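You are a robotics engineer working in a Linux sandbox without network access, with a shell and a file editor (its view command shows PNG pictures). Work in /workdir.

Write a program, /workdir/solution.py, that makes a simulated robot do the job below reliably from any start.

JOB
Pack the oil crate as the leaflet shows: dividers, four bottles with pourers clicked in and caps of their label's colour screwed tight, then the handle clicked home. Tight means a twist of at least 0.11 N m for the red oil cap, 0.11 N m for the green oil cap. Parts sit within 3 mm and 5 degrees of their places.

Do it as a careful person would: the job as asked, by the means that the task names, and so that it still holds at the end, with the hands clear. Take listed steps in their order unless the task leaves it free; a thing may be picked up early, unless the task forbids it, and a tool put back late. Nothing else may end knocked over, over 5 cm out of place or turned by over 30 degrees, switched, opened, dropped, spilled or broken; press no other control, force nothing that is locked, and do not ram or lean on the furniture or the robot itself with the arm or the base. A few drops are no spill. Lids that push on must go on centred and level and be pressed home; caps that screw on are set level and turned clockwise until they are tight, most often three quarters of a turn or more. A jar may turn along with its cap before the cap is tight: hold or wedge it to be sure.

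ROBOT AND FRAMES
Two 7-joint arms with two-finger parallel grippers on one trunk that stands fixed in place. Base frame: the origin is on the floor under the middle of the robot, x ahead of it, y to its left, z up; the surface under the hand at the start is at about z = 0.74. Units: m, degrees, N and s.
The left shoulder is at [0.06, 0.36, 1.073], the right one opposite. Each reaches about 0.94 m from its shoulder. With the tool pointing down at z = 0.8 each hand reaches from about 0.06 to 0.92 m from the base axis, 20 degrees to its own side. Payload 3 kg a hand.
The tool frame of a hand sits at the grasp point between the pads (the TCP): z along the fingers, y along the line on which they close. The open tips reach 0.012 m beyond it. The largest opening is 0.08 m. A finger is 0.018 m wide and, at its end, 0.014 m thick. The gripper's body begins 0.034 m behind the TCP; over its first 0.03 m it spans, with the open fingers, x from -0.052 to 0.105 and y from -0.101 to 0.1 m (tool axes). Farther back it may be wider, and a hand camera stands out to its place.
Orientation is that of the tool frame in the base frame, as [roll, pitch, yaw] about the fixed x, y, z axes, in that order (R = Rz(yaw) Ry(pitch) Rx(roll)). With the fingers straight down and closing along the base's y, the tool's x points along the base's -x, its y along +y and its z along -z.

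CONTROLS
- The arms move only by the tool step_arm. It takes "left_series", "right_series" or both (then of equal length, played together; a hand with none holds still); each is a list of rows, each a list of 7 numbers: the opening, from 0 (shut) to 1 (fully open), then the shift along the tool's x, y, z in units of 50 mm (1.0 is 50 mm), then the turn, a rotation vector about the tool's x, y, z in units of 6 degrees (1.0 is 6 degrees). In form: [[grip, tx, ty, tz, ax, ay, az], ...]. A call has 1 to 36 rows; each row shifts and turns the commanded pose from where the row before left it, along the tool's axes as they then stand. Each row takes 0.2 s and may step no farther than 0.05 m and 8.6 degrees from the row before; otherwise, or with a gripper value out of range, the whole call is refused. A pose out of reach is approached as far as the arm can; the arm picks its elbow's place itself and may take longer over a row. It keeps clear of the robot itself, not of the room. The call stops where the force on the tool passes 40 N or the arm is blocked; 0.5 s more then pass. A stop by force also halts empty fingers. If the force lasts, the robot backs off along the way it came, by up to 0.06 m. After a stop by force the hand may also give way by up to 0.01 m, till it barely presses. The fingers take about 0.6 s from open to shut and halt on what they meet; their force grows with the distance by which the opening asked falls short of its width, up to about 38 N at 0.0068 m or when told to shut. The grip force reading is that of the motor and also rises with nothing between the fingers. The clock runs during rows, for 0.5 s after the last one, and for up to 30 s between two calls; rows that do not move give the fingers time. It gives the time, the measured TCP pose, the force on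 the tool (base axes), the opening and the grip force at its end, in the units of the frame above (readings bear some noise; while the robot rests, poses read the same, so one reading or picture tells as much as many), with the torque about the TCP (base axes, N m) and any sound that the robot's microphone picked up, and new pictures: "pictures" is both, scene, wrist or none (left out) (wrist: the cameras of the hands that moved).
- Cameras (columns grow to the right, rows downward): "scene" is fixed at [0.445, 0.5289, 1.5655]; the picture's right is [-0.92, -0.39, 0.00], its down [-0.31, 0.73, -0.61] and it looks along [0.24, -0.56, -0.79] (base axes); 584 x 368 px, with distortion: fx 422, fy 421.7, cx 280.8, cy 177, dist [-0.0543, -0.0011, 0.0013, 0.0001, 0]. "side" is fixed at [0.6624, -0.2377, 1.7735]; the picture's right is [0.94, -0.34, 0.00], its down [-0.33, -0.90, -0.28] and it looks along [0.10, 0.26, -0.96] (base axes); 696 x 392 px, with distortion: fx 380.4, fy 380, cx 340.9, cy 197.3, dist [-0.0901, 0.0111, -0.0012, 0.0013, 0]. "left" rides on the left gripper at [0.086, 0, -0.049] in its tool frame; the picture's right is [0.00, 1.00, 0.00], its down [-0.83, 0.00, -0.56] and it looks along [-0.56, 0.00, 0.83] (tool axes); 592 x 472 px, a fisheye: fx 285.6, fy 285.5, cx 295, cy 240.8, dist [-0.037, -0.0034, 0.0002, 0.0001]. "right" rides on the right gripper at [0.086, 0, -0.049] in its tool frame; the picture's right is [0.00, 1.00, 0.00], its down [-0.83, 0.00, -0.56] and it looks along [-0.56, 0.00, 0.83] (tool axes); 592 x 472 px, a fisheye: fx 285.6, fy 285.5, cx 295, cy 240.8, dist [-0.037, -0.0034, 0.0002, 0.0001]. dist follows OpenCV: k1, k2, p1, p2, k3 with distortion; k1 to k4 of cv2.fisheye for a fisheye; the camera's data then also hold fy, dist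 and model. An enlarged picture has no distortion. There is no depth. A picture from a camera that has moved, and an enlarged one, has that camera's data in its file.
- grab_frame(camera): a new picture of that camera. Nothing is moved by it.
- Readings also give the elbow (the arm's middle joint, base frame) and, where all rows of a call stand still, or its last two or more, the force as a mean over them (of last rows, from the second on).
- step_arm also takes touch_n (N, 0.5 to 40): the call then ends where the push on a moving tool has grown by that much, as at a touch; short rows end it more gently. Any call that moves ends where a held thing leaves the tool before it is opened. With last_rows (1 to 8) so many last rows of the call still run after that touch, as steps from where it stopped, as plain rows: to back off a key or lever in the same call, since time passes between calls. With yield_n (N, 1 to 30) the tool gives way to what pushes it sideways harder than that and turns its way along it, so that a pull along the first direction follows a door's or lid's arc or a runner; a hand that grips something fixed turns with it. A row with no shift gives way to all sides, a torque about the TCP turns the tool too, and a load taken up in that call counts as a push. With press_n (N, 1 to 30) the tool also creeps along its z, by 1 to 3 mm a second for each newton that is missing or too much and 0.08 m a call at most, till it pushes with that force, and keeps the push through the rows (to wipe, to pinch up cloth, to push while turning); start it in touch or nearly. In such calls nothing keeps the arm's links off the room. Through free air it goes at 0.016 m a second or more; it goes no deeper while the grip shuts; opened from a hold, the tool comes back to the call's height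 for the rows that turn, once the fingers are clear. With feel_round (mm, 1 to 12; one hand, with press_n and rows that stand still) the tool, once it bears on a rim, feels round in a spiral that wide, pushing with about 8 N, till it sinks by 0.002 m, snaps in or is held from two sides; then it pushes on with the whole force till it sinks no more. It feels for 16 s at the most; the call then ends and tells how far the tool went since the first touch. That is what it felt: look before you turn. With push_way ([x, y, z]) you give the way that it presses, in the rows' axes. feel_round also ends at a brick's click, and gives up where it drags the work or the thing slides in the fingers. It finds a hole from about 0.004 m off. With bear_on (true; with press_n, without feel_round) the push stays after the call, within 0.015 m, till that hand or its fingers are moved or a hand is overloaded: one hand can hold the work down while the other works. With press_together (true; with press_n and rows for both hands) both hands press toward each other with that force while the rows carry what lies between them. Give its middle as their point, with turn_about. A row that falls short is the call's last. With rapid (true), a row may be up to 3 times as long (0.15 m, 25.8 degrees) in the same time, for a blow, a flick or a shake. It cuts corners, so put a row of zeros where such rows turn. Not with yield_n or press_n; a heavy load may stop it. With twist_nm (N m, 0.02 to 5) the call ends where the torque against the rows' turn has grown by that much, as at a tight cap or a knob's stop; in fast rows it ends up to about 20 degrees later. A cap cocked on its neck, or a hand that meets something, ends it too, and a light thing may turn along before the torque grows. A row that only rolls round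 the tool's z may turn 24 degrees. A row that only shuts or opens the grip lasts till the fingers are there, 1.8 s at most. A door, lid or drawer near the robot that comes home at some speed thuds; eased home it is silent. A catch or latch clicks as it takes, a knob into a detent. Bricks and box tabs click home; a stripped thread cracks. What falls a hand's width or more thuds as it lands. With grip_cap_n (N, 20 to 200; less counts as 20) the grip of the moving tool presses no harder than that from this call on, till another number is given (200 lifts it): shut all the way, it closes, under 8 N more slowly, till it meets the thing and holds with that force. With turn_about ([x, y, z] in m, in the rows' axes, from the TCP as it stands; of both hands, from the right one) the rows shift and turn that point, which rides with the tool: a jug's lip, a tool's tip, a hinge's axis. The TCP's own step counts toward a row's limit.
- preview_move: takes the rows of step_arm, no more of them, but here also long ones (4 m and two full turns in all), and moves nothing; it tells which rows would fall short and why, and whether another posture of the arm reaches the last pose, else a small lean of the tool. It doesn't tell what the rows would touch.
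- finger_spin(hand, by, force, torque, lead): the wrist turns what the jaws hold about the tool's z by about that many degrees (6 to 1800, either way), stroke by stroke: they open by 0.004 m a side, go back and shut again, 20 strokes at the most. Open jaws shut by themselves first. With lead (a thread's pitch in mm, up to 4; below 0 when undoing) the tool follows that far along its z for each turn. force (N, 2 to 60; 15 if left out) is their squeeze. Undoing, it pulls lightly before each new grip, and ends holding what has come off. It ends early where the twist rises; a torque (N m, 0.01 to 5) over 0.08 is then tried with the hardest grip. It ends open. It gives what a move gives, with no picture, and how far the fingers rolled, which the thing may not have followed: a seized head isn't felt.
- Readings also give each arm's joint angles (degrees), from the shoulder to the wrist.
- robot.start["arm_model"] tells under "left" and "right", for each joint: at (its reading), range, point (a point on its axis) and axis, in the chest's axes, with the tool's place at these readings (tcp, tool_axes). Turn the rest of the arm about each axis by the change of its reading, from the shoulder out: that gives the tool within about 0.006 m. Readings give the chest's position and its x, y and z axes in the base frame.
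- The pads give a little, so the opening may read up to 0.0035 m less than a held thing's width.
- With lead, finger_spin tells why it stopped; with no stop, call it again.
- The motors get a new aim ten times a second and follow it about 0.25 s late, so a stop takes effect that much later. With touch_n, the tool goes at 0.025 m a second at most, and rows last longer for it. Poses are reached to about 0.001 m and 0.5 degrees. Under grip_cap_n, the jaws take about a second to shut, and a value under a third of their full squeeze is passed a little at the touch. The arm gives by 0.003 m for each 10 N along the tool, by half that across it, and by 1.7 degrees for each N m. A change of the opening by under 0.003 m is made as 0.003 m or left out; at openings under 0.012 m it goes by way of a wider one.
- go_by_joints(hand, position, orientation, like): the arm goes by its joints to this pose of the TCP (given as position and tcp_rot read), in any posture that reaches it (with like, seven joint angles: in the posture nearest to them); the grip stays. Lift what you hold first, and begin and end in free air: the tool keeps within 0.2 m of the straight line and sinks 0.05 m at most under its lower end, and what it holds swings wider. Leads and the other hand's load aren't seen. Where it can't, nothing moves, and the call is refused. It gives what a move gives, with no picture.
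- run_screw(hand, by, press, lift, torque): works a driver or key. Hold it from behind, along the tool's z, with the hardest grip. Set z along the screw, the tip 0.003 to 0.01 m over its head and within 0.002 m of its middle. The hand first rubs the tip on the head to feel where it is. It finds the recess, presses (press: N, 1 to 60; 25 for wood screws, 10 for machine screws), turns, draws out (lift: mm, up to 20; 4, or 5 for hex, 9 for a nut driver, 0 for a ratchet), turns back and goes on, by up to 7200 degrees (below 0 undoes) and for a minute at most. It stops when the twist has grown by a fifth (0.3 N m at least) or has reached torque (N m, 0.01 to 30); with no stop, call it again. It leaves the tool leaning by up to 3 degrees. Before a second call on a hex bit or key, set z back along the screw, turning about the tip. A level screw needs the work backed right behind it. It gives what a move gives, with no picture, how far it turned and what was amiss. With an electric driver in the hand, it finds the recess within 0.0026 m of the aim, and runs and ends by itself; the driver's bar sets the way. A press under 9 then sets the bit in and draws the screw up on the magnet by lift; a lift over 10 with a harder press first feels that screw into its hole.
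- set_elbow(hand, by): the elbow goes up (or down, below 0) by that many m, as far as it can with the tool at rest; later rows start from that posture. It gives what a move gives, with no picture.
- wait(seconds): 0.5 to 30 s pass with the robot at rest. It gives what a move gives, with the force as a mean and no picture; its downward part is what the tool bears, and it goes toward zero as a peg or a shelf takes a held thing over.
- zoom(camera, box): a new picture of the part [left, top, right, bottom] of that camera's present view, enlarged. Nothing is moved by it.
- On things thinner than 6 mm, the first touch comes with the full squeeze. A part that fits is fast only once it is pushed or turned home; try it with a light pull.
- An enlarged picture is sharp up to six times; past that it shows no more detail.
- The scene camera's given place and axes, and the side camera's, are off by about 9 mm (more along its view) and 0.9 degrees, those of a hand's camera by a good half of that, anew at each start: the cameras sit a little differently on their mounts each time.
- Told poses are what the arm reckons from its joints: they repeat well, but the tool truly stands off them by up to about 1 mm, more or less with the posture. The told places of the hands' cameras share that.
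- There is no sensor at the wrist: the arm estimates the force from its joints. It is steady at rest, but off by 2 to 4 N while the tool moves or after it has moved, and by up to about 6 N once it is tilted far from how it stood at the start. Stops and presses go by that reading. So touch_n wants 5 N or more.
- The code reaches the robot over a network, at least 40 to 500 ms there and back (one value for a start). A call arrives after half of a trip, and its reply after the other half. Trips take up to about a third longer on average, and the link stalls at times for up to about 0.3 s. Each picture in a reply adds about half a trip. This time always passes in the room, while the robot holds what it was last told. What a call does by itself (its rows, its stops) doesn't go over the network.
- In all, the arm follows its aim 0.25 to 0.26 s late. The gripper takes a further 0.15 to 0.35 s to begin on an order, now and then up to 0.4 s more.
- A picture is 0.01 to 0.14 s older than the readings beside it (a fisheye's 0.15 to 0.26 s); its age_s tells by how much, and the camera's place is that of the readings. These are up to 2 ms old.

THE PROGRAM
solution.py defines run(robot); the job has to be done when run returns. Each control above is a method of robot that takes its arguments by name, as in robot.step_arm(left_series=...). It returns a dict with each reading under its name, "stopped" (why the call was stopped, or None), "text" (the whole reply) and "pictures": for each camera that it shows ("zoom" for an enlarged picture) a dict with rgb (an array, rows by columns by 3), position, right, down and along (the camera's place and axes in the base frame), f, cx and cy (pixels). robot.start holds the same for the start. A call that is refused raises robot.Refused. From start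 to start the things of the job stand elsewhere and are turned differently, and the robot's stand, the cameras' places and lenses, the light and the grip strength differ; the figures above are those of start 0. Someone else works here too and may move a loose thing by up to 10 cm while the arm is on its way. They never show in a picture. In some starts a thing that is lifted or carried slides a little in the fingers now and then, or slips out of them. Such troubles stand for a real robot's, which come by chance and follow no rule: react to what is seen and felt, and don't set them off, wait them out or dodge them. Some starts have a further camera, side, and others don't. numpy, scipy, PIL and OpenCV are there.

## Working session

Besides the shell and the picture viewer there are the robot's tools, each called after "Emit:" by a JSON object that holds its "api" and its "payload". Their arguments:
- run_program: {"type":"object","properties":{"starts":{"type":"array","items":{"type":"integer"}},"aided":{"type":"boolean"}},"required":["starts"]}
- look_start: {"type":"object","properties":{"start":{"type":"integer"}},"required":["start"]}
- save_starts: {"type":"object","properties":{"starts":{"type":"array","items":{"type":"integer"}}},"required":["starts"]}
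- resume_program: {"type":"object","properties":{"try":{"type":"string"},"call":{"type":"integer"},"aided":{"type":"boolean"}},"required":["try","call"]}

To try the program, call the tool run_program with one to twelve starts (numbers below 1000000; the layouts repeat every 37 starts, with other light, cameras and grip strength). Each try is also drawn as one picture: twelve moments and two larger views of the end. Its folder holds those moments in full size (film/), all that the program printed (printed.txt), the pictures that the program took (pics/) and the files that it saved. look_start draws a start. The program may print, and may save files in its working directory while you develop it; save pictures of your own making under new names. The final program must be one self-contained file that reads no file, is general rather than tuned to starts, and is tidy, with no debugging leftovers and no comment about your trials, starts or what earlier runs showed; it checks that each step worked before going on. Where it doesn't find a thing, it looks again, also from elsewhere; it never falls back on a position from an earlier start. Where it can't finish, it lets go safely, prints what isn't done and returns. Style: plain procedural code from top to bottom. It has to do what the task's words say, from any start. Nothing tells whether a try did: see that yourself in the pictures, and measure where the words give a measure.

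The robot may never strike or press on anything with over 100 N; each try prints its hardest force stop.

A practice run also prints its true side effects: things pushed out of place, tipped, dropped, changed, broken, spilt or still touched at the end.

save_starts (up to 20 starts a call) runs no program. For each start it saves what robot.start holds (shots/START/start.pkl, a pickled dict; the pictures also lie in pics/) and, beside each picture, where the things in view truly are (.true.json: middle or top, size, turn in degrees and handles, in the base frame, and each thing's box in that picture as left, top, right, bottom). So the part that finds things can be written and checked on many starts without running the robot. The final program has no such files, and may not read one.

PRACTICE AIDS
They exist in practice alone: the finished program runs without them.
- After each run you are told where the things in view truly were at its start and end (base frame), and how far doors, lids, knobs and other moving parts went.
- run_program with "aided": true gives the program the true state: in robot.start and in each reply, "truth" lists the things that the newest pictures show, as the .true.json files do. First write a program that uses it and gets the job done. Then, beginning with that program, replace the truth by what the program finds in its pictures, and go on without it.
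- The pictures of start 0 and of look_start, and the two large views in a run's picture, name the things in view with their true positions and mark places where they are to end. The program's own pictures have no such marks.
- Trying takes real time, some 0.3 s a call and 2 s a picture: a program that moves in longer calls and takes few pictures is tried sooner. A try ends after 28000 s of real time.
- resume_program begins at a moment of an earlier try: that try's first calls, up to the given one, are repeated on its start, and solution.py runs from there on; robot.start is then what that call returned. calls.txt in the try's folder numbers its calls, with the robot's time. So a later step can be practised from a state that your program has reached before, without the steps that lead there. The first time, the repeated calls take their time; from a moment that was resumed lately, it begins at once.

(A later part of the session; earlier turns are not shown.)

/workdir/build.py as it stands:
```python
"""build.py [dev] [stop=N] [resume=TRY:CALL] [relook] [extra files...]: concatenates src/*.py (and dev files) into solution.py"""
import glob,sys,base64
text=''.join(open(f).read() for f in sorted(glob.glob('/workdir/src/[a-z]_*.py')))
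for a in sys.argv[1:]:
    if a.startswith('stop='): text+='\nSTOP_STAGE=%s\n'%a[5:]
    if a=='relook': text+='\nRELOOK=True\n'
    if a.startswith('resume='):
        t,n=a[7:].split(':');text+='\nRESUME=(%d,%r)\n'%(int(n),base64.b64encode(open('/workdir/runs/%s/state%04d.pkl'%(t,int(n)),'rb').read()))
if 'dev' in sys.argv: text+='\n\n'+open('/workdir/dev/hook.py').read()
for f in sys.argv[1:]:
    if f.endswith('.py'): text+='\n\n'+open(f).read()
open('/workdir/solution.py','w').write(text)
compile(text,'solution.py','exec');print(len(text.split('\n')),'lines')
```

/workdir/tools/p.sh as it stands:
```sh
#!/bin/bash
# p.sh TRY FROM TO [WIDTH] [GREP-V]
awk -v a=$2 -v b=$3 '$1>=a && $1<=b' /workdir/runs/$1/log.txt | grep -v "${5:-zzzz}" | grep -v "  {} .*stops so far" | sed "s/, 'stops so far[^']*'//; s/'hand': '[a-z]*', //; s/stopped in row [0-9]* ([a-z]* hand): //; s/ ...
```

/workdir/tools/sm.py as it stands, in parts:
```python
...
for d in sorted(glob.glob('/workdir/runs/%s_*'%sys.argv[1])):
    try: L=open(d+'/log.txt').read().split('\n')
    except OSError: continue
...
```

```bash
cd /workdir && tools/p.sh 060_start153 325 375 230; echo; tools/p.sh 060_start150 322 372 230
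```

```text
326 894s r {'press_n': 20, 'twist_nm': 0.28} [0.6796, -0.0181, 0.9044] [-178.8, 0.8, -128.9] F [-0.7, -1.6, 3.2] w 0.0301 T [0.13, -0.07, 0.04] ['the torque grew by the amount asked']
328 897s r {'press_n': 20, 'twist_nm': 0.28} [0.6814, -0.0175, 0.9045] [-178.8, 1.1, -137.9] F [-4.0, -5.9, 20.4] w 0.0301 T [0.06, 0.03, -0.05] []
333 912s r {'press_n': 20, 'twist_nm': 0.28} [0.6792, -0.0189, 0.9036] [-179.8, 0.5, -154.7] F [-1.8, -5.0, 20.4] w 0.0307 T [-0.1, -0.14, -0.15] []
338 929s r {'press_n': 20, 'twist_nm': 0.28} [0.6803, -0.0189, 0.9023] [-179.1, 0.5, -155.1] F [-2.6, -7.0, 19.7] w 0.0304 T [-0.4, -0.23, -0.09] []
343 945s r {'press_n': 20, 'twist_nm': 0.28} [0.6795, -0.0186, 0.9015] [-179.1, 0.5, -155.1] F [-0.3, -3.7, 19.4] w 0.0304 T [-0.25, -0.05, -0.15] []
348 963s r {'press_n': 20, 'twist_nm': 0.28} [0.6796, -0.018, 0.8996] [180.0, 0.5, -155.5] F [-0.5, -2.5, 19.7] w 0.031 T [-0.17, 0.06, -0.08] []
353 968s locate crate True q 0.90 n 213 moved [-0. 0. 0.3] err [-2. 0.4 0.6] yaw 0.2 tilt 0.0/0
353 968s locate green cap True q 0.58 n 138 moved [-1.2 1.1 -2.9] err [-3.2 -0.9 5.5] yaw 0.0 tilt 0.0/0
353 968s HOME green cap False [-1.2 1.1 5.9] ([0.646, -0.002], 105.0)
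353 968s STATE stage 4 cpu 65
353 968s TAKE right green cap [0.676, -0.02, 0.897] yaw 63 lean 0 -> seat [0.677, -0.021, 0.892] yaw 63 lean 0 cost 0.9
355 971s locate green cap True q 0.66 n 68 moved [ 0.9 -1.4 -0.1] err [-2.4 -2.3 5.3] yaw 0.0 tilt 0.0/0
357 975s r {t: 8} [0.6764, -0.0209, 0.8975] [179.8, 0.1, -117.5] F [-0.3, -2.1, 0.3] w 0.048 []
358 976s width 0.031 J r [19.7, 38.6, 11.0, 89.0, -8.2, 53.2, -29.2]
359 978s r {'press_n': 5} [0.6762, -0.02, 0.8974] [179.6, 0.0, -145.7] F [-2.5, -1.7, 7.1] w 0.031 []
360 994s r finger_spin {'by': 930, 'torque': 0.28, 'lead': 3} [0.6769, -0.0209, 0.8967] [-180.0, 0.0, 100.1] F [0.6, -1.3, 0.6] w 0.0487 T [0.06, 0.05, 0.01] ['fingers rolled: 89.0', 'strokes: 3', 'stopped: the twist at the wrist 
364 1004s r {'press_n': 20, 'twist_nm': 0.28} [0.6771, -0.02, 0.8966] [180.0, 0.1, -56.9] F [0.1, -2.7, 0.5] w 0.031 T [0.3, -0.23, -0.06] ['the torque grew by the amount asked']
366 1007s r {'press_n': 20, 'twist_nm': 0.28} [0.6779, -0.0198, 0.8963] [-179.8, 0.2, -56.9] F [0.7, -2.5, 2.4] w 0.031 T [0.07, -0.01, -0.08] ['the torque grew by the amount asked']
371 1012s locate crate True q 0.88 n 215 moved [-0.1 0.1 -0.3] err [ 0.1 0.6 -0. ] yaw 0.4 tilt 0.0/0
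371 1012s locate green cap True q 0.80 n 138 moved [-0.1 0.3 1.6] err [-0.3 0. 1.6] yaw 0.0 tilt 0.0/0
371 1012s HOME green cap True [-0.1 0.3 0. ] ([0.645, -0.003], 104.0)
371 1012s STATE stage 5 cpu 66
371 1012s TAKE right handle [0.73, -0.224, 0.895] yaw 90 lean 0 -> seat [0.645, -0.002, 0.926] yaw 104 lean 0 cost 0.0
372 1015s locate handle True q 0.68 n 164 moved [0.1 0.2 0. ] err [-0.4 1.5 0. ] yaw 0.3 tilt 0.0/0
374 1019s r {t: 8} [0.7299, -0.2235, 0.8947] [-179.9, -0.1, -89.9] F [-0.2, -0.8, 0.8] w 0.0291 []
375 1020s width 0.0127 J r [-1.2, 35.8, 14.8, 95.0, -11.4, 50.6, -71.9]

322 840s locate crate True q 0.87 n 209 moved [-0. -0.1 0.2] err [ 0.1 0.5 -0.2] yaw -0.3 tilt 0.0/0
322 840s locate red cap True q 0.74 n 140 moved [0.6 0.4 1.5] err [0.2 0.5 1.3] yaw 0.0 tilt 0.0/0
322 840s HOME red cap True [0.6 0.4 0. ] ([0.682, -0.024], -75.0)
322 840s STATE stage 4 cpu 78
322 840s TAKE right green cap [0.678, -0.471, 0.767] yaw 90 lean 0 -> seat [0.714, -0.041, 0.891] yaw 59 lean 0 cost 1.1
324 847s locate green cap True q 0.80 n 68 moved [-0.6 0.9 0.2] err [-0.4 1.5 0.2] yaw 0.0 tilt 0.0/0
326 851s r {t: 8} [0.6773, -0.4705, 0.7666] [-179.9, -0.1, -90.0] F [-0.7, -0.9, 1.2] w 0.048 []
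327 853s width 0.0304 J r [-17.6, 41.0, 7.3, 107.9, -9.4, 31.4, -94.0]
329 859s locate crate True q 0.81 n 218 moved [ 0.4 -0. -0.3] err [ 0.6 0.5 -0.4] yaw -0.4 tilt 0.0/0
330 861s locate crate True q 0.78 n 218 moved [-0.2 0.3 0.1] err [ 0.4 0.8 -0.4] yaw -0.3 tilt 0.0/0
331 861s grip green cap True q 0.70 n 112 wide 0.83 change [ 1.2 0.1 -1.1] [-0.5 -0.4 -0. ] err [-0.5 0.3 0.5] yaw 0.0 tilt 0.8/0
331 861s locate pourer True q 0.82 n 200 moved [-1.3 -1. -0. ] err [0.1 1.1 0.1] yaw 0.0 tilt 0.0/0
333 868s r {t: 6} [0.7153, -0.0414, 0.9008] [-179.9, -0.5, -120.8] F [-1.0, -0.5, 0.1] w 0.0304 ['TOUCH']
333 868s EASE green cap False h 11.7 J r [16.3, 43.6, 12.9, 80.1, -10.9, 57.9, -27.5] wiggles []
335 871s locate crate True q 0.78 n 218 moved [-0.2 -0.1 0.1] err [ 0.1 0.7 -0.2] yaw -0.4 tilt 0.0/0
336 871s grip green cap True q 0.72 n 116 change [ 0.5 -0.1 0.4] [-0.3 2.3 -0. ] err [-0.6 -0. 1.6] yaw 0.0 tilt 2.5/1
336 871s locate pourer True q 0.81 n 188 moved [ 0.2 -1.8 -0. ] err [0.3 1.3 0.3] yaw 0.0 tilt 0.0/0
341 880s r {t: 6} [0.7152, -0.0419, 0.9008] [-179.3, 1.7, -120.7] F [-1.4, -2.0, 1.1] w 0.0304 ['TOUCH']
341 880s EASE green cap True h 11.1 J r [15.6, 42.3, 13.2, 83.0, -10.5, 54.2, -27.9] wiggles []
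345 884s locate crate True q 0.80 n 218 moved [-0. -0. 0.] err [ 0.5 1.1 -0.2] yaw 0.2 tilt 0.0/0
345 884s locate green cap True q 0.86 n 136 moved [-1.3 -0.2 -0.2] err [-0.4 -0.2 1.6] yaw 0.0 tilt 0.0/0
345 884s HOME green cap False [-1.3 -0.2 10.8] ([0.683, -0.024], -75.0)
345 884s STATE stage 4 cpu 82
345 884s TAKE right green cap [0.716, -0.042, 0.902] yaw 60 lean 0 -> seat [0.717, -0.042, 0.891] yaw 60 lean 0 cost 0.8
347 888s locate green cap True q 0.86 n 68 moved [-0. 0.4 -0. ] err [-0.4 0.2 1.5] yaw 0.0 tilt 0.0/0
351 894s r {t: 8} [0.7158, -0.0423, 0.9015] [179.9, 0.2, -119.8] F [-1.0, 0.3, 1.2] w 0.0484 []
352 896s width 0.0304 J r [15.8, 43.3, 13.3, 80.7, -10.6, 57.1, -28.9]
353 897s r {'press_n': 5} [0.7158, -0.0419, 0.9012] [179.9, 0.2, -147.9] F [-1.0, -0.7, 4.0] w 0.0304 []
354 963s r finger_spin {'by': 930, 'torque': 0.28, 'lead': 3} [0.7157, -0.0423, 0.8937] [179.2, -0.2, -178.3] F [0.3, -2.0, -0.2] w 0.0476 T [-0.02, 0.16, -0.06] ['fingers rolled: 930.0', 'strokes: 7']
358 978s r {'press_n': 20, 'twist_nm': 0.28} [0.7166, -0.0408, 0.8927] [-179.8, 0.4, -157.8] F [-2.5, -1.9, 19.5] w 0.0304 T [-0.18, 0.06, 0.1] []
363 991s r {'press_n': 20, 'twist_nm': 0.28} [0.7166, -0.042, 0.8913] [-179.2, 0.1, -86.1] F [-1.3, -1.3, 0.8] w 0.0308 T [-0.14, 0.02, 0.12] ['the torque grew by the amount asked']
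365 994s r {'press_n': 20, 'twist_nm': 0.28} [0.7174, -0.0416, 0.8909] [-178.8, 0.0, -85.2] F [-1.9, -1.2, 3.0] w 0.0308 T [-0.13, -0.09, 0.05] ['the torque grew by the amount asked']
370 1000s locate crate True q 0.85 n 196 moved [-0. 0. -0.] err [ 0.2 1. -0.3] yaw -0.2 tilt 0.0/0
370 1000s locate green cap True q 0.82 n 140 moved [-2.2 0. 1.7] err [-0.7 0.7 1.4] yaw 0.0 tilt 0.0/0
370 1000s HOME green cap True [-2.2 0. 0. ] ([0.684, -0.027], -75.0)
370 1000s STATE stage 4 cpu 83
370 1000s TAKE right red cap [0.626, 0.123, 0.772] yaw 150 lean 0 -> seat [0.651, -0.007, 0.891] yaw 150 lean 0 cost 1.2
372 1004s locate red cap True q 0.74 n 68 moved [-1.3 1.3 0.3] err [-0.1 0.9 0.3] yaw 0.0 tilt 0.0/0
```

```bash
cd /workdir && for d in runs/0[3-6]*_start*; do [ -f $d/printed.txt ] && grep -H "Trouble\|Not done" $d/printed.txt; done | sed 's/runs\///; s/\/printed.txt//' | awk -F: '{print $3 $4}' | sed 's/left\|right//; s/red \|green //' | sort | uniq -c | sort -rn | head -40; ls -d runs/0[3-6]*_start* | wc -l
```

```text
     48  no way is found to pack a divider.
     25  the cap won't go in.
     20  the bottle slipped out of the  hand.
      9  the pourer isn't where it was.
      9  no way is found to pack a pourer.
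      8  no way is found to stand up the pourer.
      7  the cap isn't where it was.
      7  the bottle can't be made out in the fingers.
      7  can't find crate.
      6  the divider slipped out of the  hand.
      6  divider, divider, bottle, red bottle, green bottle, red bottle, pourer, pourer, pourer, pourer, green cap, red cap, green cap, red cap, handle.
      5  the pourer slipped out of the  hand.
      5  the divider won't go in.
      5  the cap slipped out of the  hand.
      5  the bottle can't be made out.
      4  the divider isn't where it was.
      4  the crate isn't where it was.
      4  the  arm doesn't reach its aim.
      4  can't find divider.
      3  the fingers didn't close well on the bottle.
      3  the crate slipped out of the  hand.
      3  the bottle won't go in.
      2  the fingers didn't close well on the pourer.
      2  pourer, cap, red cap, green cap, red cap, handle.
      2  cap, red cap, handle.
      2 
      1  the hand met something on its way to the cap.
      1  the hand met something on its way to the bottle.
      1  the fingers didn't close well on the divider
      1  the divider isn't seen in its place.
      1  the divider isn't fast in its place.
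      1  the cap isn't seen in its place.
      1  the  arm doesn't reach its aim
      1  no way is found to stand up the bottle.
      1  divider, bottle, red bottle, green bottle, red bottle, pourer, pourer, pourer, pourer, green cap, red cap, green cap, red cap, handle.
      1  bottle, red bottle, pourer, pourer, pourer, pourer, green cap, red cap, green cap, red cap, handle.
      1  bottle, pourer, pourer, pourer, pourer, green cap, red cap, green cap, red cap, handle.
144
```

```bash
cd /workdir && for d in runs/05[0-9]*_start* runs/060*; do [ -f $d/log.txt ] && grep -H -A12 "TROUBLE.*slipped" $d/log.txt | grep -E "TROUBLE.*slipped|STOCK" | sed 's/runs\///; s/\/log.txt//' | cut -c1-170; done | head -90
```

```text
052_start83:91 226s TROUBLE the red bottle slipped out of the left hand
052_start83-99 247s STOCK missing [] [('red bottle', [0.703, 0.374, 0.774], 87)]
058_start122:344 775s TROUBLE the green cap slipped out of the right hand
058_start122-352 796s STOCK missing [] [('green cap', [0.628, -0.436, 0.761], 90)]
058_start122-371 857s STOCK missing [] [('green cap', [0.628, -0.435, 0.761], 90)]
058_start125:29 95s TROUBLE the green bottle slipped out of the left hand
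058_start125-37 121s STOCK missing [] []
058_start125:168 394s TROUBLE the pourer slipped out of the right hand
058_start125-176 418s STOCK missing [] [('pourer', [0.553, -0.066, 0.752], 180)]
060_start145:15 68s TROUBLE the crate slipped out of the left hand
060_start145-23 90s STOCK missing [] []
060_start149:89 221s TROUBLE the red bottle slipped out of the left hand
060_start149-97 244s STOCK missing [] []
060_start150:111 261s TROUBLE the red bottle slipped out of the right hand
060_start150-119 284s STOCK missing [] []
060_start150:143 346s TROUBLE the green bottle slipped out of the right hand
060_start150-151 370s STOCK missing [] []
060_start154:190 438s TROUBLE the green bottle slipped out of the right hand
060_start154-198 459s STOCK missing [] []
060_start155:158 359s TROUBLE the pourer slipped out of the right hand
060_start155-166 385s STOCK missing [] []
```

```bash
cd /workdir && cat dev/x9.py; for s in 145 146 147 148 149 150 151 152 153 154 155 156; do echo -n "$s: "; grep "STATE stage 5" runs/060_start$s/log.txt | head -1; done; ls runs/060_start147/*.pkl | tail -3; tail -3 runs/060_start147/calls.txt; grep -c . runs/060_start147/calls.txt
```

```text
# forced slip-out
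import random
X=SimpleNamespace(count=None,n=0,done=False)
_begin9=begin
def begin(robot):
    _begin9(robot);rng=random.Random(int(robot.start['left_position'][0]*1e4)+int(robot.start['pictures']['left']['rgb'].sum()))
    X.fam=rng.choice(FAMS);X.which=rng.choice({'divider':(1,2),'bottle':(1,2,3)}.get(X.fam,(1,)));X.k=rng.randrange(2,KMAX)
    X.done=bool(globals().get('RESUME'))
    if not X.done and not globals().get('STOP_STAGE'): DEV.stop={'divider':2,'bottle':3,'crate':2,'pourer':4,'cap':5}.get(X.fam,9)
_take9=take
def take(plan):
    _take9(plan)
    if family(plan.thing)==X.fam and not X.done and not (X.fam=='divider' and not hasattr(plan,'seat')):
        X.n+=1
        if X.n==X.which: X.count=0;X.hand=plan.hand;X.w=plan.width
_play9=play
def play(series,pictures='none',**o):
    if X.count is not None and X.hand in series:
        rows=[list(r) for r in series[X.hand]]
        if X.count+len(rows)>X.k or o:
            k=0 if o else X.k-X.count;rows+=still(X.hand,6)
            for r in rows[k:k+3]: r[0]=min(1,(X.w+.012)/.08)
            log('FORCED SLIP',X.fam,X.which,'row',X.k);X.count=None;X.done=True;series={X.hand:rows}
        else: X.count+=len(rows)
    return _play9(series,pictures,**o)
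145: 362 936s STATE stage 5 cpu 79
146: 372 1133s STATE stage 5 cpu 76
147: 341 924s STATE stage 5 cpu 66
148: 423 1054s STATE stage 5 cpu 81
149: 404 1070s STATE stage 5 cpu 88
150: 399 1119s STATE stage 5 cpu 85
151: 363 917s STATE stage 5 cpu 68
152: 355 1015s STATE stage 5 cpu 71
153: 371 1012s STATE stage 5 cpu 66
154: 456 1157s STATE stage 5 cpu 121
155: 393 1075s STATE stage 5 cpu 91
156: 358 912s STATE stage 5 cpu 78
runs/060_start147/state0279.pkl
runs/060_start147/state0309.pkl
runs/060_start147/state0341.pkl
364 967.6 s grab_frame
365 967.9 s grab_frame
366 968.1 s grab_frame
366
```

```bash
cd /workdir && cat src/d_find.py
```

```text
# ---------------------------------------------------------------- finding things

CELL = 0.002
AREA = ((0.38, 1.08), (-0.78, 0.62))

# For each kind, the usual ways for it to rest: its turn, the period of its yaw, and telling cuts (height, tint).
RESTS = {
    "crate": [((0, 0, 0), 180, [(0.057, "pine"), (0.05, "brass")])],
    "red bottle": [((0, 0, 0), 180, [(0.124, "glass"), (0.045, "red")])],
    "green bottle": [((0, 0, 0), 180, [(0.124, "glass"), (0.045, "green")])],
    "handle": [((0, 0, 0), 180, [(0.15, "walnut"), (0.11, "walnut"), (0.06, "walnut")])],
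    "divider": [((roll, 0, 0), 180, [(0.052, "pine"), (0.035, "pine")]) for roll in (0, 180)],
    "red cap": [((0, 0, 0), 0, [(0.026, "red")]), ((0, 90, 0), 360, [(0.016, "red")])],
    "green cap": [((0, 0, 0), 0, [(0.026, "green")]), ((0, 90, 0), 360, [(0.016, "green")])],
    "pourer": [((0, 0, 0), 0, [(0.0105, "white")]), ((0, 112, 0), 360, [(0.0105, "white")]),
               ((0, 64, 0), 360, [(0.0105, "white")])],
}
COUNTS = {"crate": 1, "red bottle": 2, "green bottle": 2, "handle": 1, "divider": 2,
          "red cap": 2, "green cap": 2, "pourer": 4}

# The quality of a fit from which on a thing counts as still there, as newly found, and as needing no better fit.
FAIR_FIT = {"crate": 0.45, "bottle": 0.33, "handle": 0.35, "divider": 0.38, "cap": 0.38, "pourer": 0.4}
GOOD_FIT = {"crate": 0.45, "bottle": 0.35, "handle": 0.4, "divider": 0.5, "cap": 0.55, "pourer": 0.55}
CLEAR_FIT = {"crate": 0.72, "bottle": 0.45, "handle": 0.55, "divider": 0.65, "cap": 0.7, "pourer": 0.7}


def family(thing):
    return thing.kind.split()[-1]


def middle_of(thing):
    return apply(thing.pose, SHAPES[thing.kind].middle)


def cloud_of(thing):
    return apply(thing.pose, SHAPES[thing.kind].cloud)


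def resting(kind, turn):
    """The pose of a kind that rests on z = 0 with this turn, its middle over the origin."""
    pose = frame(turn=turn)
    middle = apply(pose, SHAPES[kind].middle)
    return shifted(pose, (-middle[0], -middle[1], -apply(pose, SHAPES[kind].cloud)[:, 2].min()))


def cells_of(area):
    xs, ys = [np.arange(low, high, CELL) for low, high in area]
    return grid(xs, ys, [0.0]).reshape(len(xs), len(ys), 3)


def layer(views, cells, tint, height):
    """The mean likeness to a tint over the views in a level cut through the room, and the weight of those views."""
    total, weights = np.zeros(cells.shape[:2], np.float32), np.zeros(cells.shape[:2], np.float32)
    coarse = cells[::4, ::4] + height * UP

    def spread_out(values):
        to_fine = np.array([[0.25, 0, 0], [0, 0.25, 0]])
        return cv2.warpAffine(values.astype(np.float32), to_fine, total.shape[::-1],
                              flags=cv2.INTER_LINEAR | cv2.WARP_INVERSE_MAP, borderMode=cv2.BORDER_REPLICATE)

    for view in views:
        rays = apply(inverse(view.tool), coarse) - world.mount[view.hand][:3, 3]
        spots = project(view, coarse)
        clear = in_picture(view, spots) & (rays[..., 2] > -0.85 * rays[..., 0])
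        weight = spread_out(clear / (1 + (np.linalg.norm(rays, axis=-1) / 0.4) ** 4))
        total += weight * cv2.remap(tint_map(view, tint), spread_out(spots), None, cv2.INTER_LINEAR)
        weights += weight
    return total / (weights + 0.1), weights


def stencil(kind, pose, height, tint):
    """A kernel that favours the tint in a cut through the thing, and disfavours it round about."""
    model = SHAPES[kind]
    reach = span(np.linalg.norm(model.high - model.low) / 2 + 0.016, CELL)
    points = apply(inverse(pose), grid(reach, reach, [height]))
    inside, solid = np.zeros(len(points), bool), np.zeros(len(points), bool)
    for part in model.solids:
        within = depth_in(part, points) > 0
        solid |= within
        inside |= within & (part.tint == tint)
    inside, solid = [mask.reshape(len(reach), -1).astype(np.uint8) for mask in (inside, solid)]
    if kind == "crate":
        solid = cv2.morphologyEx(solid, cv2.MORPH_CLOSE, np.ones((55, 55), np.uint8), borderValue=0)
    distance = cv2.distanceTransform(1 - solid, cv2.DIST_L2, 3) * CELL
    around = (distance > 0.005) & (distance < 0.014)
    return (inside / inside.sum() - 0.8 * around / around.sum()).astype(np.float32)


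def guesses(kind, views, area, limit):
    """Likely poses of a kind, grouped by place, best first."""
    cells = cells_of(area)
    maps = []
    for turn, period, cuts in RESTS[kind]:
        rest = resting(kind, turn)
        layers = [(layer(views, cells, tint, TABLE + 0.003 + height)[0], stencil(kind, rest, height, tint))
                  for height, tint in cuts]
        yaws = np.arange(0, period, 6 if kind in ("crate", "divider", "handle") else 20) if period else [0]
        best, best_yaw = np.full(cells.shape[:2], -1.0), np.zeros(cells.shape[:2])
        for yaw in yaws:
            score = 0
            for likeness, kernel in layers:
                spin = cv2.getRotationMatrix2D(((len(kernel) - 1) / 2,) * 2, float(yaw), 1)
                match = cv2.filter2D(likeness, -1, cv2.warpAffine(kernel, spin, kernel.shape))
                score = score + np.log(np.maximum(match, 0) + 0.05)
            score = np.exp(score / len(layers)) - 0.05
            best_yaw[score > best] = yaw
            best = np.maximum(best, score)
        maps.append((rest, best, best_yaw))
    behind_trays = cells[..., 0] > max((tray[0, 3] + TRAY_HALF[0] + 0.01 for tray in world.trays), default=np.inf)
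    for _ in range(limit):
        overall = np.max([best for _, best, _ in maps], axis=0)
        top = np.unravel_index((overall * np.where(behind_trays, 0.3, 1)).argmax(), overall.shape)
        if overall[top] < 0.08:
            return
        near = np.linalg.norm(cells - cells[top], axis=2) < (0.03 if kind in ("crate", "handle", "divider") else 0.016)
        poses = []
        for rest, best, best_yaw in maps:
            peak = np.unravel_index((best * near).argmax(), near.shape)
            if best[peak] > 0.6 * overall[top]:
                poses.append(upright(*cells[peak][:2], level_at(cells[peak]), best_yaw[peak]) @ rest)
            best[near] = 0
        yield poses


def is_round(thing):
    return family(thing) in ("cap", "pourer")


def nearest_views(thing, views, count):
    points = cloud_of(thing)[::7]
    merit = [in_sight(view, points, thing).mean() * view.focal[0]
             / np.linalg.norm(camera_of(view)[:3, 3] - middle_of(thing)) for view in views]
    return [views[k] for k in np.argsort(merit)[::-1][:count] if merit[k] > 0.3 * max(merit)]


def fit_resting(thing, views, shift, turn, rise=0.002):
    """Fits a thing that rests on a level surface; returns its pose and the quality of the fit."""
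    slant = slant_of(thing.pose)
    turn = 0 if is_round(thing) and slant < 10 else turn
    sway = 6 if thing.kind == "divider" and slant < 20 and not thing.seat else 0
    pivot = upright(*middle_of(thing) - (0.022 * UP if sway else 0), yaw_of(thing.pose))
    ranges, spreads = (shift, shift, 0, sway * (len(views) < 3), 0, turn), (0.005, 0.005, rise, sway / 3, 0, turn)
    pose, quality, count = fit_pose(thing, views, ranges, spreads, pivot)
    return pose, quality * min(1, count / 30)


def is_inside_another(thing):
    core = middle_of(thing) + 0.5 * (cloud_of(thing) - middle_of(thing))
    return any((depth_in(SHAPES[other.kind].hull, apply(inverse(other.pose), core)) > 0).mean() > 0.25
               for other in world.things)


def turned_in_place(kind, pose, turn):
    """The pose after a turn about the thing's middle, in its own axes."""
    return pose @ frame(SHAPES[kind].middle, turn) @ frame(-SHAPES[kind].middle)


def look_alikes(kind, pose):
    """The poses that a guess can't tell from its own."""
    if "bottle" in kind:
        turns = [(0, 0, 45), (0, 0, 90), (0, 0, 135)]
    elif slant_of(pose) > 20:
        turns = [180 * pose[2, :3]]
    else:
        turns = [(180, 0, 0)] * (kind.split()[-1] in ("cap", "pourer"))
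    return [pose] + [turned_in_place(kind, pose, turn) for turn in turns]


def judge(kind, poses, views):
    """Fits each guess at one place, and returns the best as a thing with the quality of its fit."""
    best, best_quality = None, -1
    for pose in poses:
        thing = Thing(kind, pose)
        if is_inside_another(thing):
            continue
        turn = 8 if kind in ("crate", "divider", "handle") else 25
        thing.pose, quality = fit_resting(thing, nearest_views(thing, views, 4), 0.008, turn)
        quality += 0.04 * (tilt_of(pose) < 10 and is_round(thing))
        if quality > best_quality and not is_inside_another(thing):
            best, best_quality = thing, quality
    return best, best_quality


def resting_fits(views, kind, area, hints):
    """Things of a kind that rest in a usual way, or as hinted, each with the quality of its fit."""
    for pose in hints:
        yield judge(kind, [pose], views)
    for poses in guesses(kind, views, area, 2 * missing_count(kind) + 5):
        yield judge(kind, [alike for pose in poses for alike in look_alikes(kind, pose)], views)


def unexplained(view, tints):
    """A copy of the view in which the known things speak neither for these tints nor much against them."""
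    maps = {tint: tint_map(view, tint).copy() for tint in tints}
    for thing in world.things:
        for solid in SHAPES[thing.kind].solids:
            spots = project(view, apply(pose_in(thing, view), solid.corners))
            for likeness in maps.values():
                cv2.fillConvexPoly(likeness, cv2.convexHull(spots.astype(np.int32)), 0.25)
    return amended(view, maps=maps)


def likely_places(views, model, area, limit):
    """Places above the table where a patch of the model's main tint stands out, best first."""
    cells, heights = cells_of(area), TABLE + np.arange(0.005, 0.13, 0.01)
    patch = (min(12, int(model.high[2] / 2 / CELL)),) * 2
    layers = [layer(views, cells, model.main_tint, height)[0] for height in heights]
    merit = np.array([cv2.blur(cut, patch) - 0.8 * cv2.blur(cut, (6 * patch[0],) * 2) for cut in layers])
    for _ in range(limit):
        level, *top = np.unravel_index(merit.argmax(), merit.shape)
        yield cells[tuple(top)] + heights[level] * UP
        merit[:, np.linalg.norm(cells - cells[tuple(top)], axis=2) < 0.06] = -1


def silhouette_scores(model, views, poses, gap):
    """For many poses at once: how well the tints show just inside the model's contours, and not just outside."""
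    pick = np.flatnonzero(model.tints != "any")[::len(model.points) // (150 if model.smooth.any() else 60)]
    points, faces = model.points[pick], [face[pick] for face in model.faces]
    outward = gap * sum(faces) / np.linalg.norm(sum(faces), axis=1)[:, None]
    sides = [np.c_[points + side * outward, np.ones(len(points))].astype(np.float32) for side in (-1, 1)]
    scores = []
    for view in views:
        seen = (inverse(camera_of(view)) @ poses)[:, :3].astype(np.float32)
        eyes = -np.einsum("nij,ni->nj", seen[:, :, :3], seen[:, :, 3])
        first, second = [eyes @ face.T > (points * face).sum(1) for face in faces]
        for tint, likeness in view.maps.items():
            rows, columns = np.nonzero((first != second) & (model.tints[pick] == tint))
            spots = [pixels(view, (side @ seen.swapaxes(1, 2))[rows, columns])[:, ::-1] for side in sides]
            last = np.array(likeness.shape) - 1
            inner, outer = [likeness[tuple(np.rint(spot).astype(int).clip(0, last).T)] for spot in spots]
            total = np.bincount(rows, inner * (1 - 0.8 * outer), len(poses))
            scores.append(total / (np.bincount(rows, minlength=len(poses)) + 1))
    lowest = (poses[:, 2, :3] @ model.cloud[::5].T).min(1) + poses[:, 2, 3]
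    return np.mean(scores, axis=0) * ramp(lowest - TABLE, -0.02, -0.003)


def breed_pose(model, views, place):
    """The best pose of a model at a place and its score, bred from random ones by ever smaller changes."""
    dice, count, brood = np.random.default_rng(0), 6000, 20
    points = model.points[model.tints == model.main_tint]
    anchors = points.mean(0) + 0.8 * dice.random((count, 1)) ** 2 * (dice.choice(points, count) - points.mean(0))
    turns = Rotation.from_quat(dice.normal(size=(count, 4)))
    poses = frames(dice.normal(place, 0.008, (count, 3)) - turns.apply(anchors), turns)
    scores = silhouette_scores(model, views, poses, 0.007)
    for kept, spread in zip((200, 120, 80, 60, 40, 30, 20, 20), np.geomspace(1, 0.2, 8)):
        poses = np.repeat(poses[np.argsort(-scores)[:kept]], brood, axis=0)
        changes = spread * dice.normal(size=(len(poses), 6))
        changes[::brood] = 0
        nudges = frames(model.middle + 0.006 * changes[:, :3], Rotation.from_rotvec(0.2 * changes[:, 3:]))
        poses = poses @ nudges @ frame(-model.middle)
        scores = silhouette_scores(model, views, poses, 0.002 + 0.005 * spread)
        best = scores.reshape(kept, brood).argmax(1) + brood * np.arange(kept)
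        poses, scores = poses[best], scores[best]
    return poses[scores.argmax()], scores.max()


def fit_freely(thing, views):
    """Fits a thing that may lie or lean in any way; returns the quality of the fit, less a handicap."""
    spin = 0 if is_round(thing) else 1
    for ranges in ((0.005, 0.005, 0.005, 0, 0, 0), (0, 0, 0, 8, 8, 12 * spin), (0,) * 6):
        pivot = thing.pose @ frame(SHAPES[thing.kind].middle)
        thing.pose, quality, count = fit_pose(thing, views, ranges, (0.005, 0.005, 0.005, 5, 5, 5 * spin), pivot)
    return quality * min(1, count / 30) - 0.06


def is_supported(thing):
    """Tells whether a thing lies on the table or on a known thing, and not in the air."""
    points = cloud_of(thing)
    others = cKDTree(np.vstack([cloud_of(other) for other in world.things]))
    return points[:, 2].min() < TABLE + 0.022 or others.query(points)[0].min() < 0.008


def fallen_fits(views, kind, area):
    """Things of a kind that lie or lean in any way, each with the quality of its fit."""
    model = SHAPES[kind]
    masked = [unexplained(view, set(model.tints) - {"any"}) for view in views]
    bred = [breed_pose(model, nearest_views(Thing(kind, frame(place - model.middle)), masked, 5) or masked, place)
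            for place in likely_places(masked, model, area, 8)]
    for pose, _ in sorted(bred, key=lambda both: -both[1])[:3]:
        for alike in look_alikes(kind, pose) if "bottle" in kind else (pose, turned_in_place(kind, pose, (180, 0, 0))):
            thing = Thing(kind, alike)
            yield thing, fit_freely(thing, nearest_views(thing, views, 5)) * is_supported(thing)


def area_around(place, reach):
    return [(middle - reach, middle + reach) for middle in place[:2]]


def missing_count(kind):
    return COUNTS[kind] - sum(thing.kind == kind for thing in world.things)


def accept(fits, least):
    for thing, quality in sorted(fits, key=lambda fit: -fit[1]):
        if thing and quality > least[family(thing)] and missing_count(thing.kind) and not is_inside_another(thing):
            world.things.append(thing)


def find_missing(views, kind, area=AREA, hints=()):
    """Looks in the views for the things of a kind that aren't known; adds and returns those found.

    A big part that fits a usual rest only fairly may in truth have fallen, so the better fit decides.
    """
    known, fits = len(world.things), []
    for fit in resting_fits(views, kind, area, hints) if missing_count(kind) else ():
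        fits.append(fit)
        accept([fit], CLEAR_FIT)
        if not missing_count(kind):
            break
    if kind.split()[-1] in ("cap", "pourer"):
        accept(fits, GOOD_FIT)
    if missing_count(kind) and kind != "crate":
        fits += fallen_fits(views, kind, area)
    accept(fits, GOOD_FIT)
    return world.things[known:]
```

```bash
cd /workdir && printf "FAMS=['handle'];KMAX=12\n" > /tmp/cfg.py && python build.py dev dev/x9.py /tmp/cfg.py
```

```text
2554 lines
```

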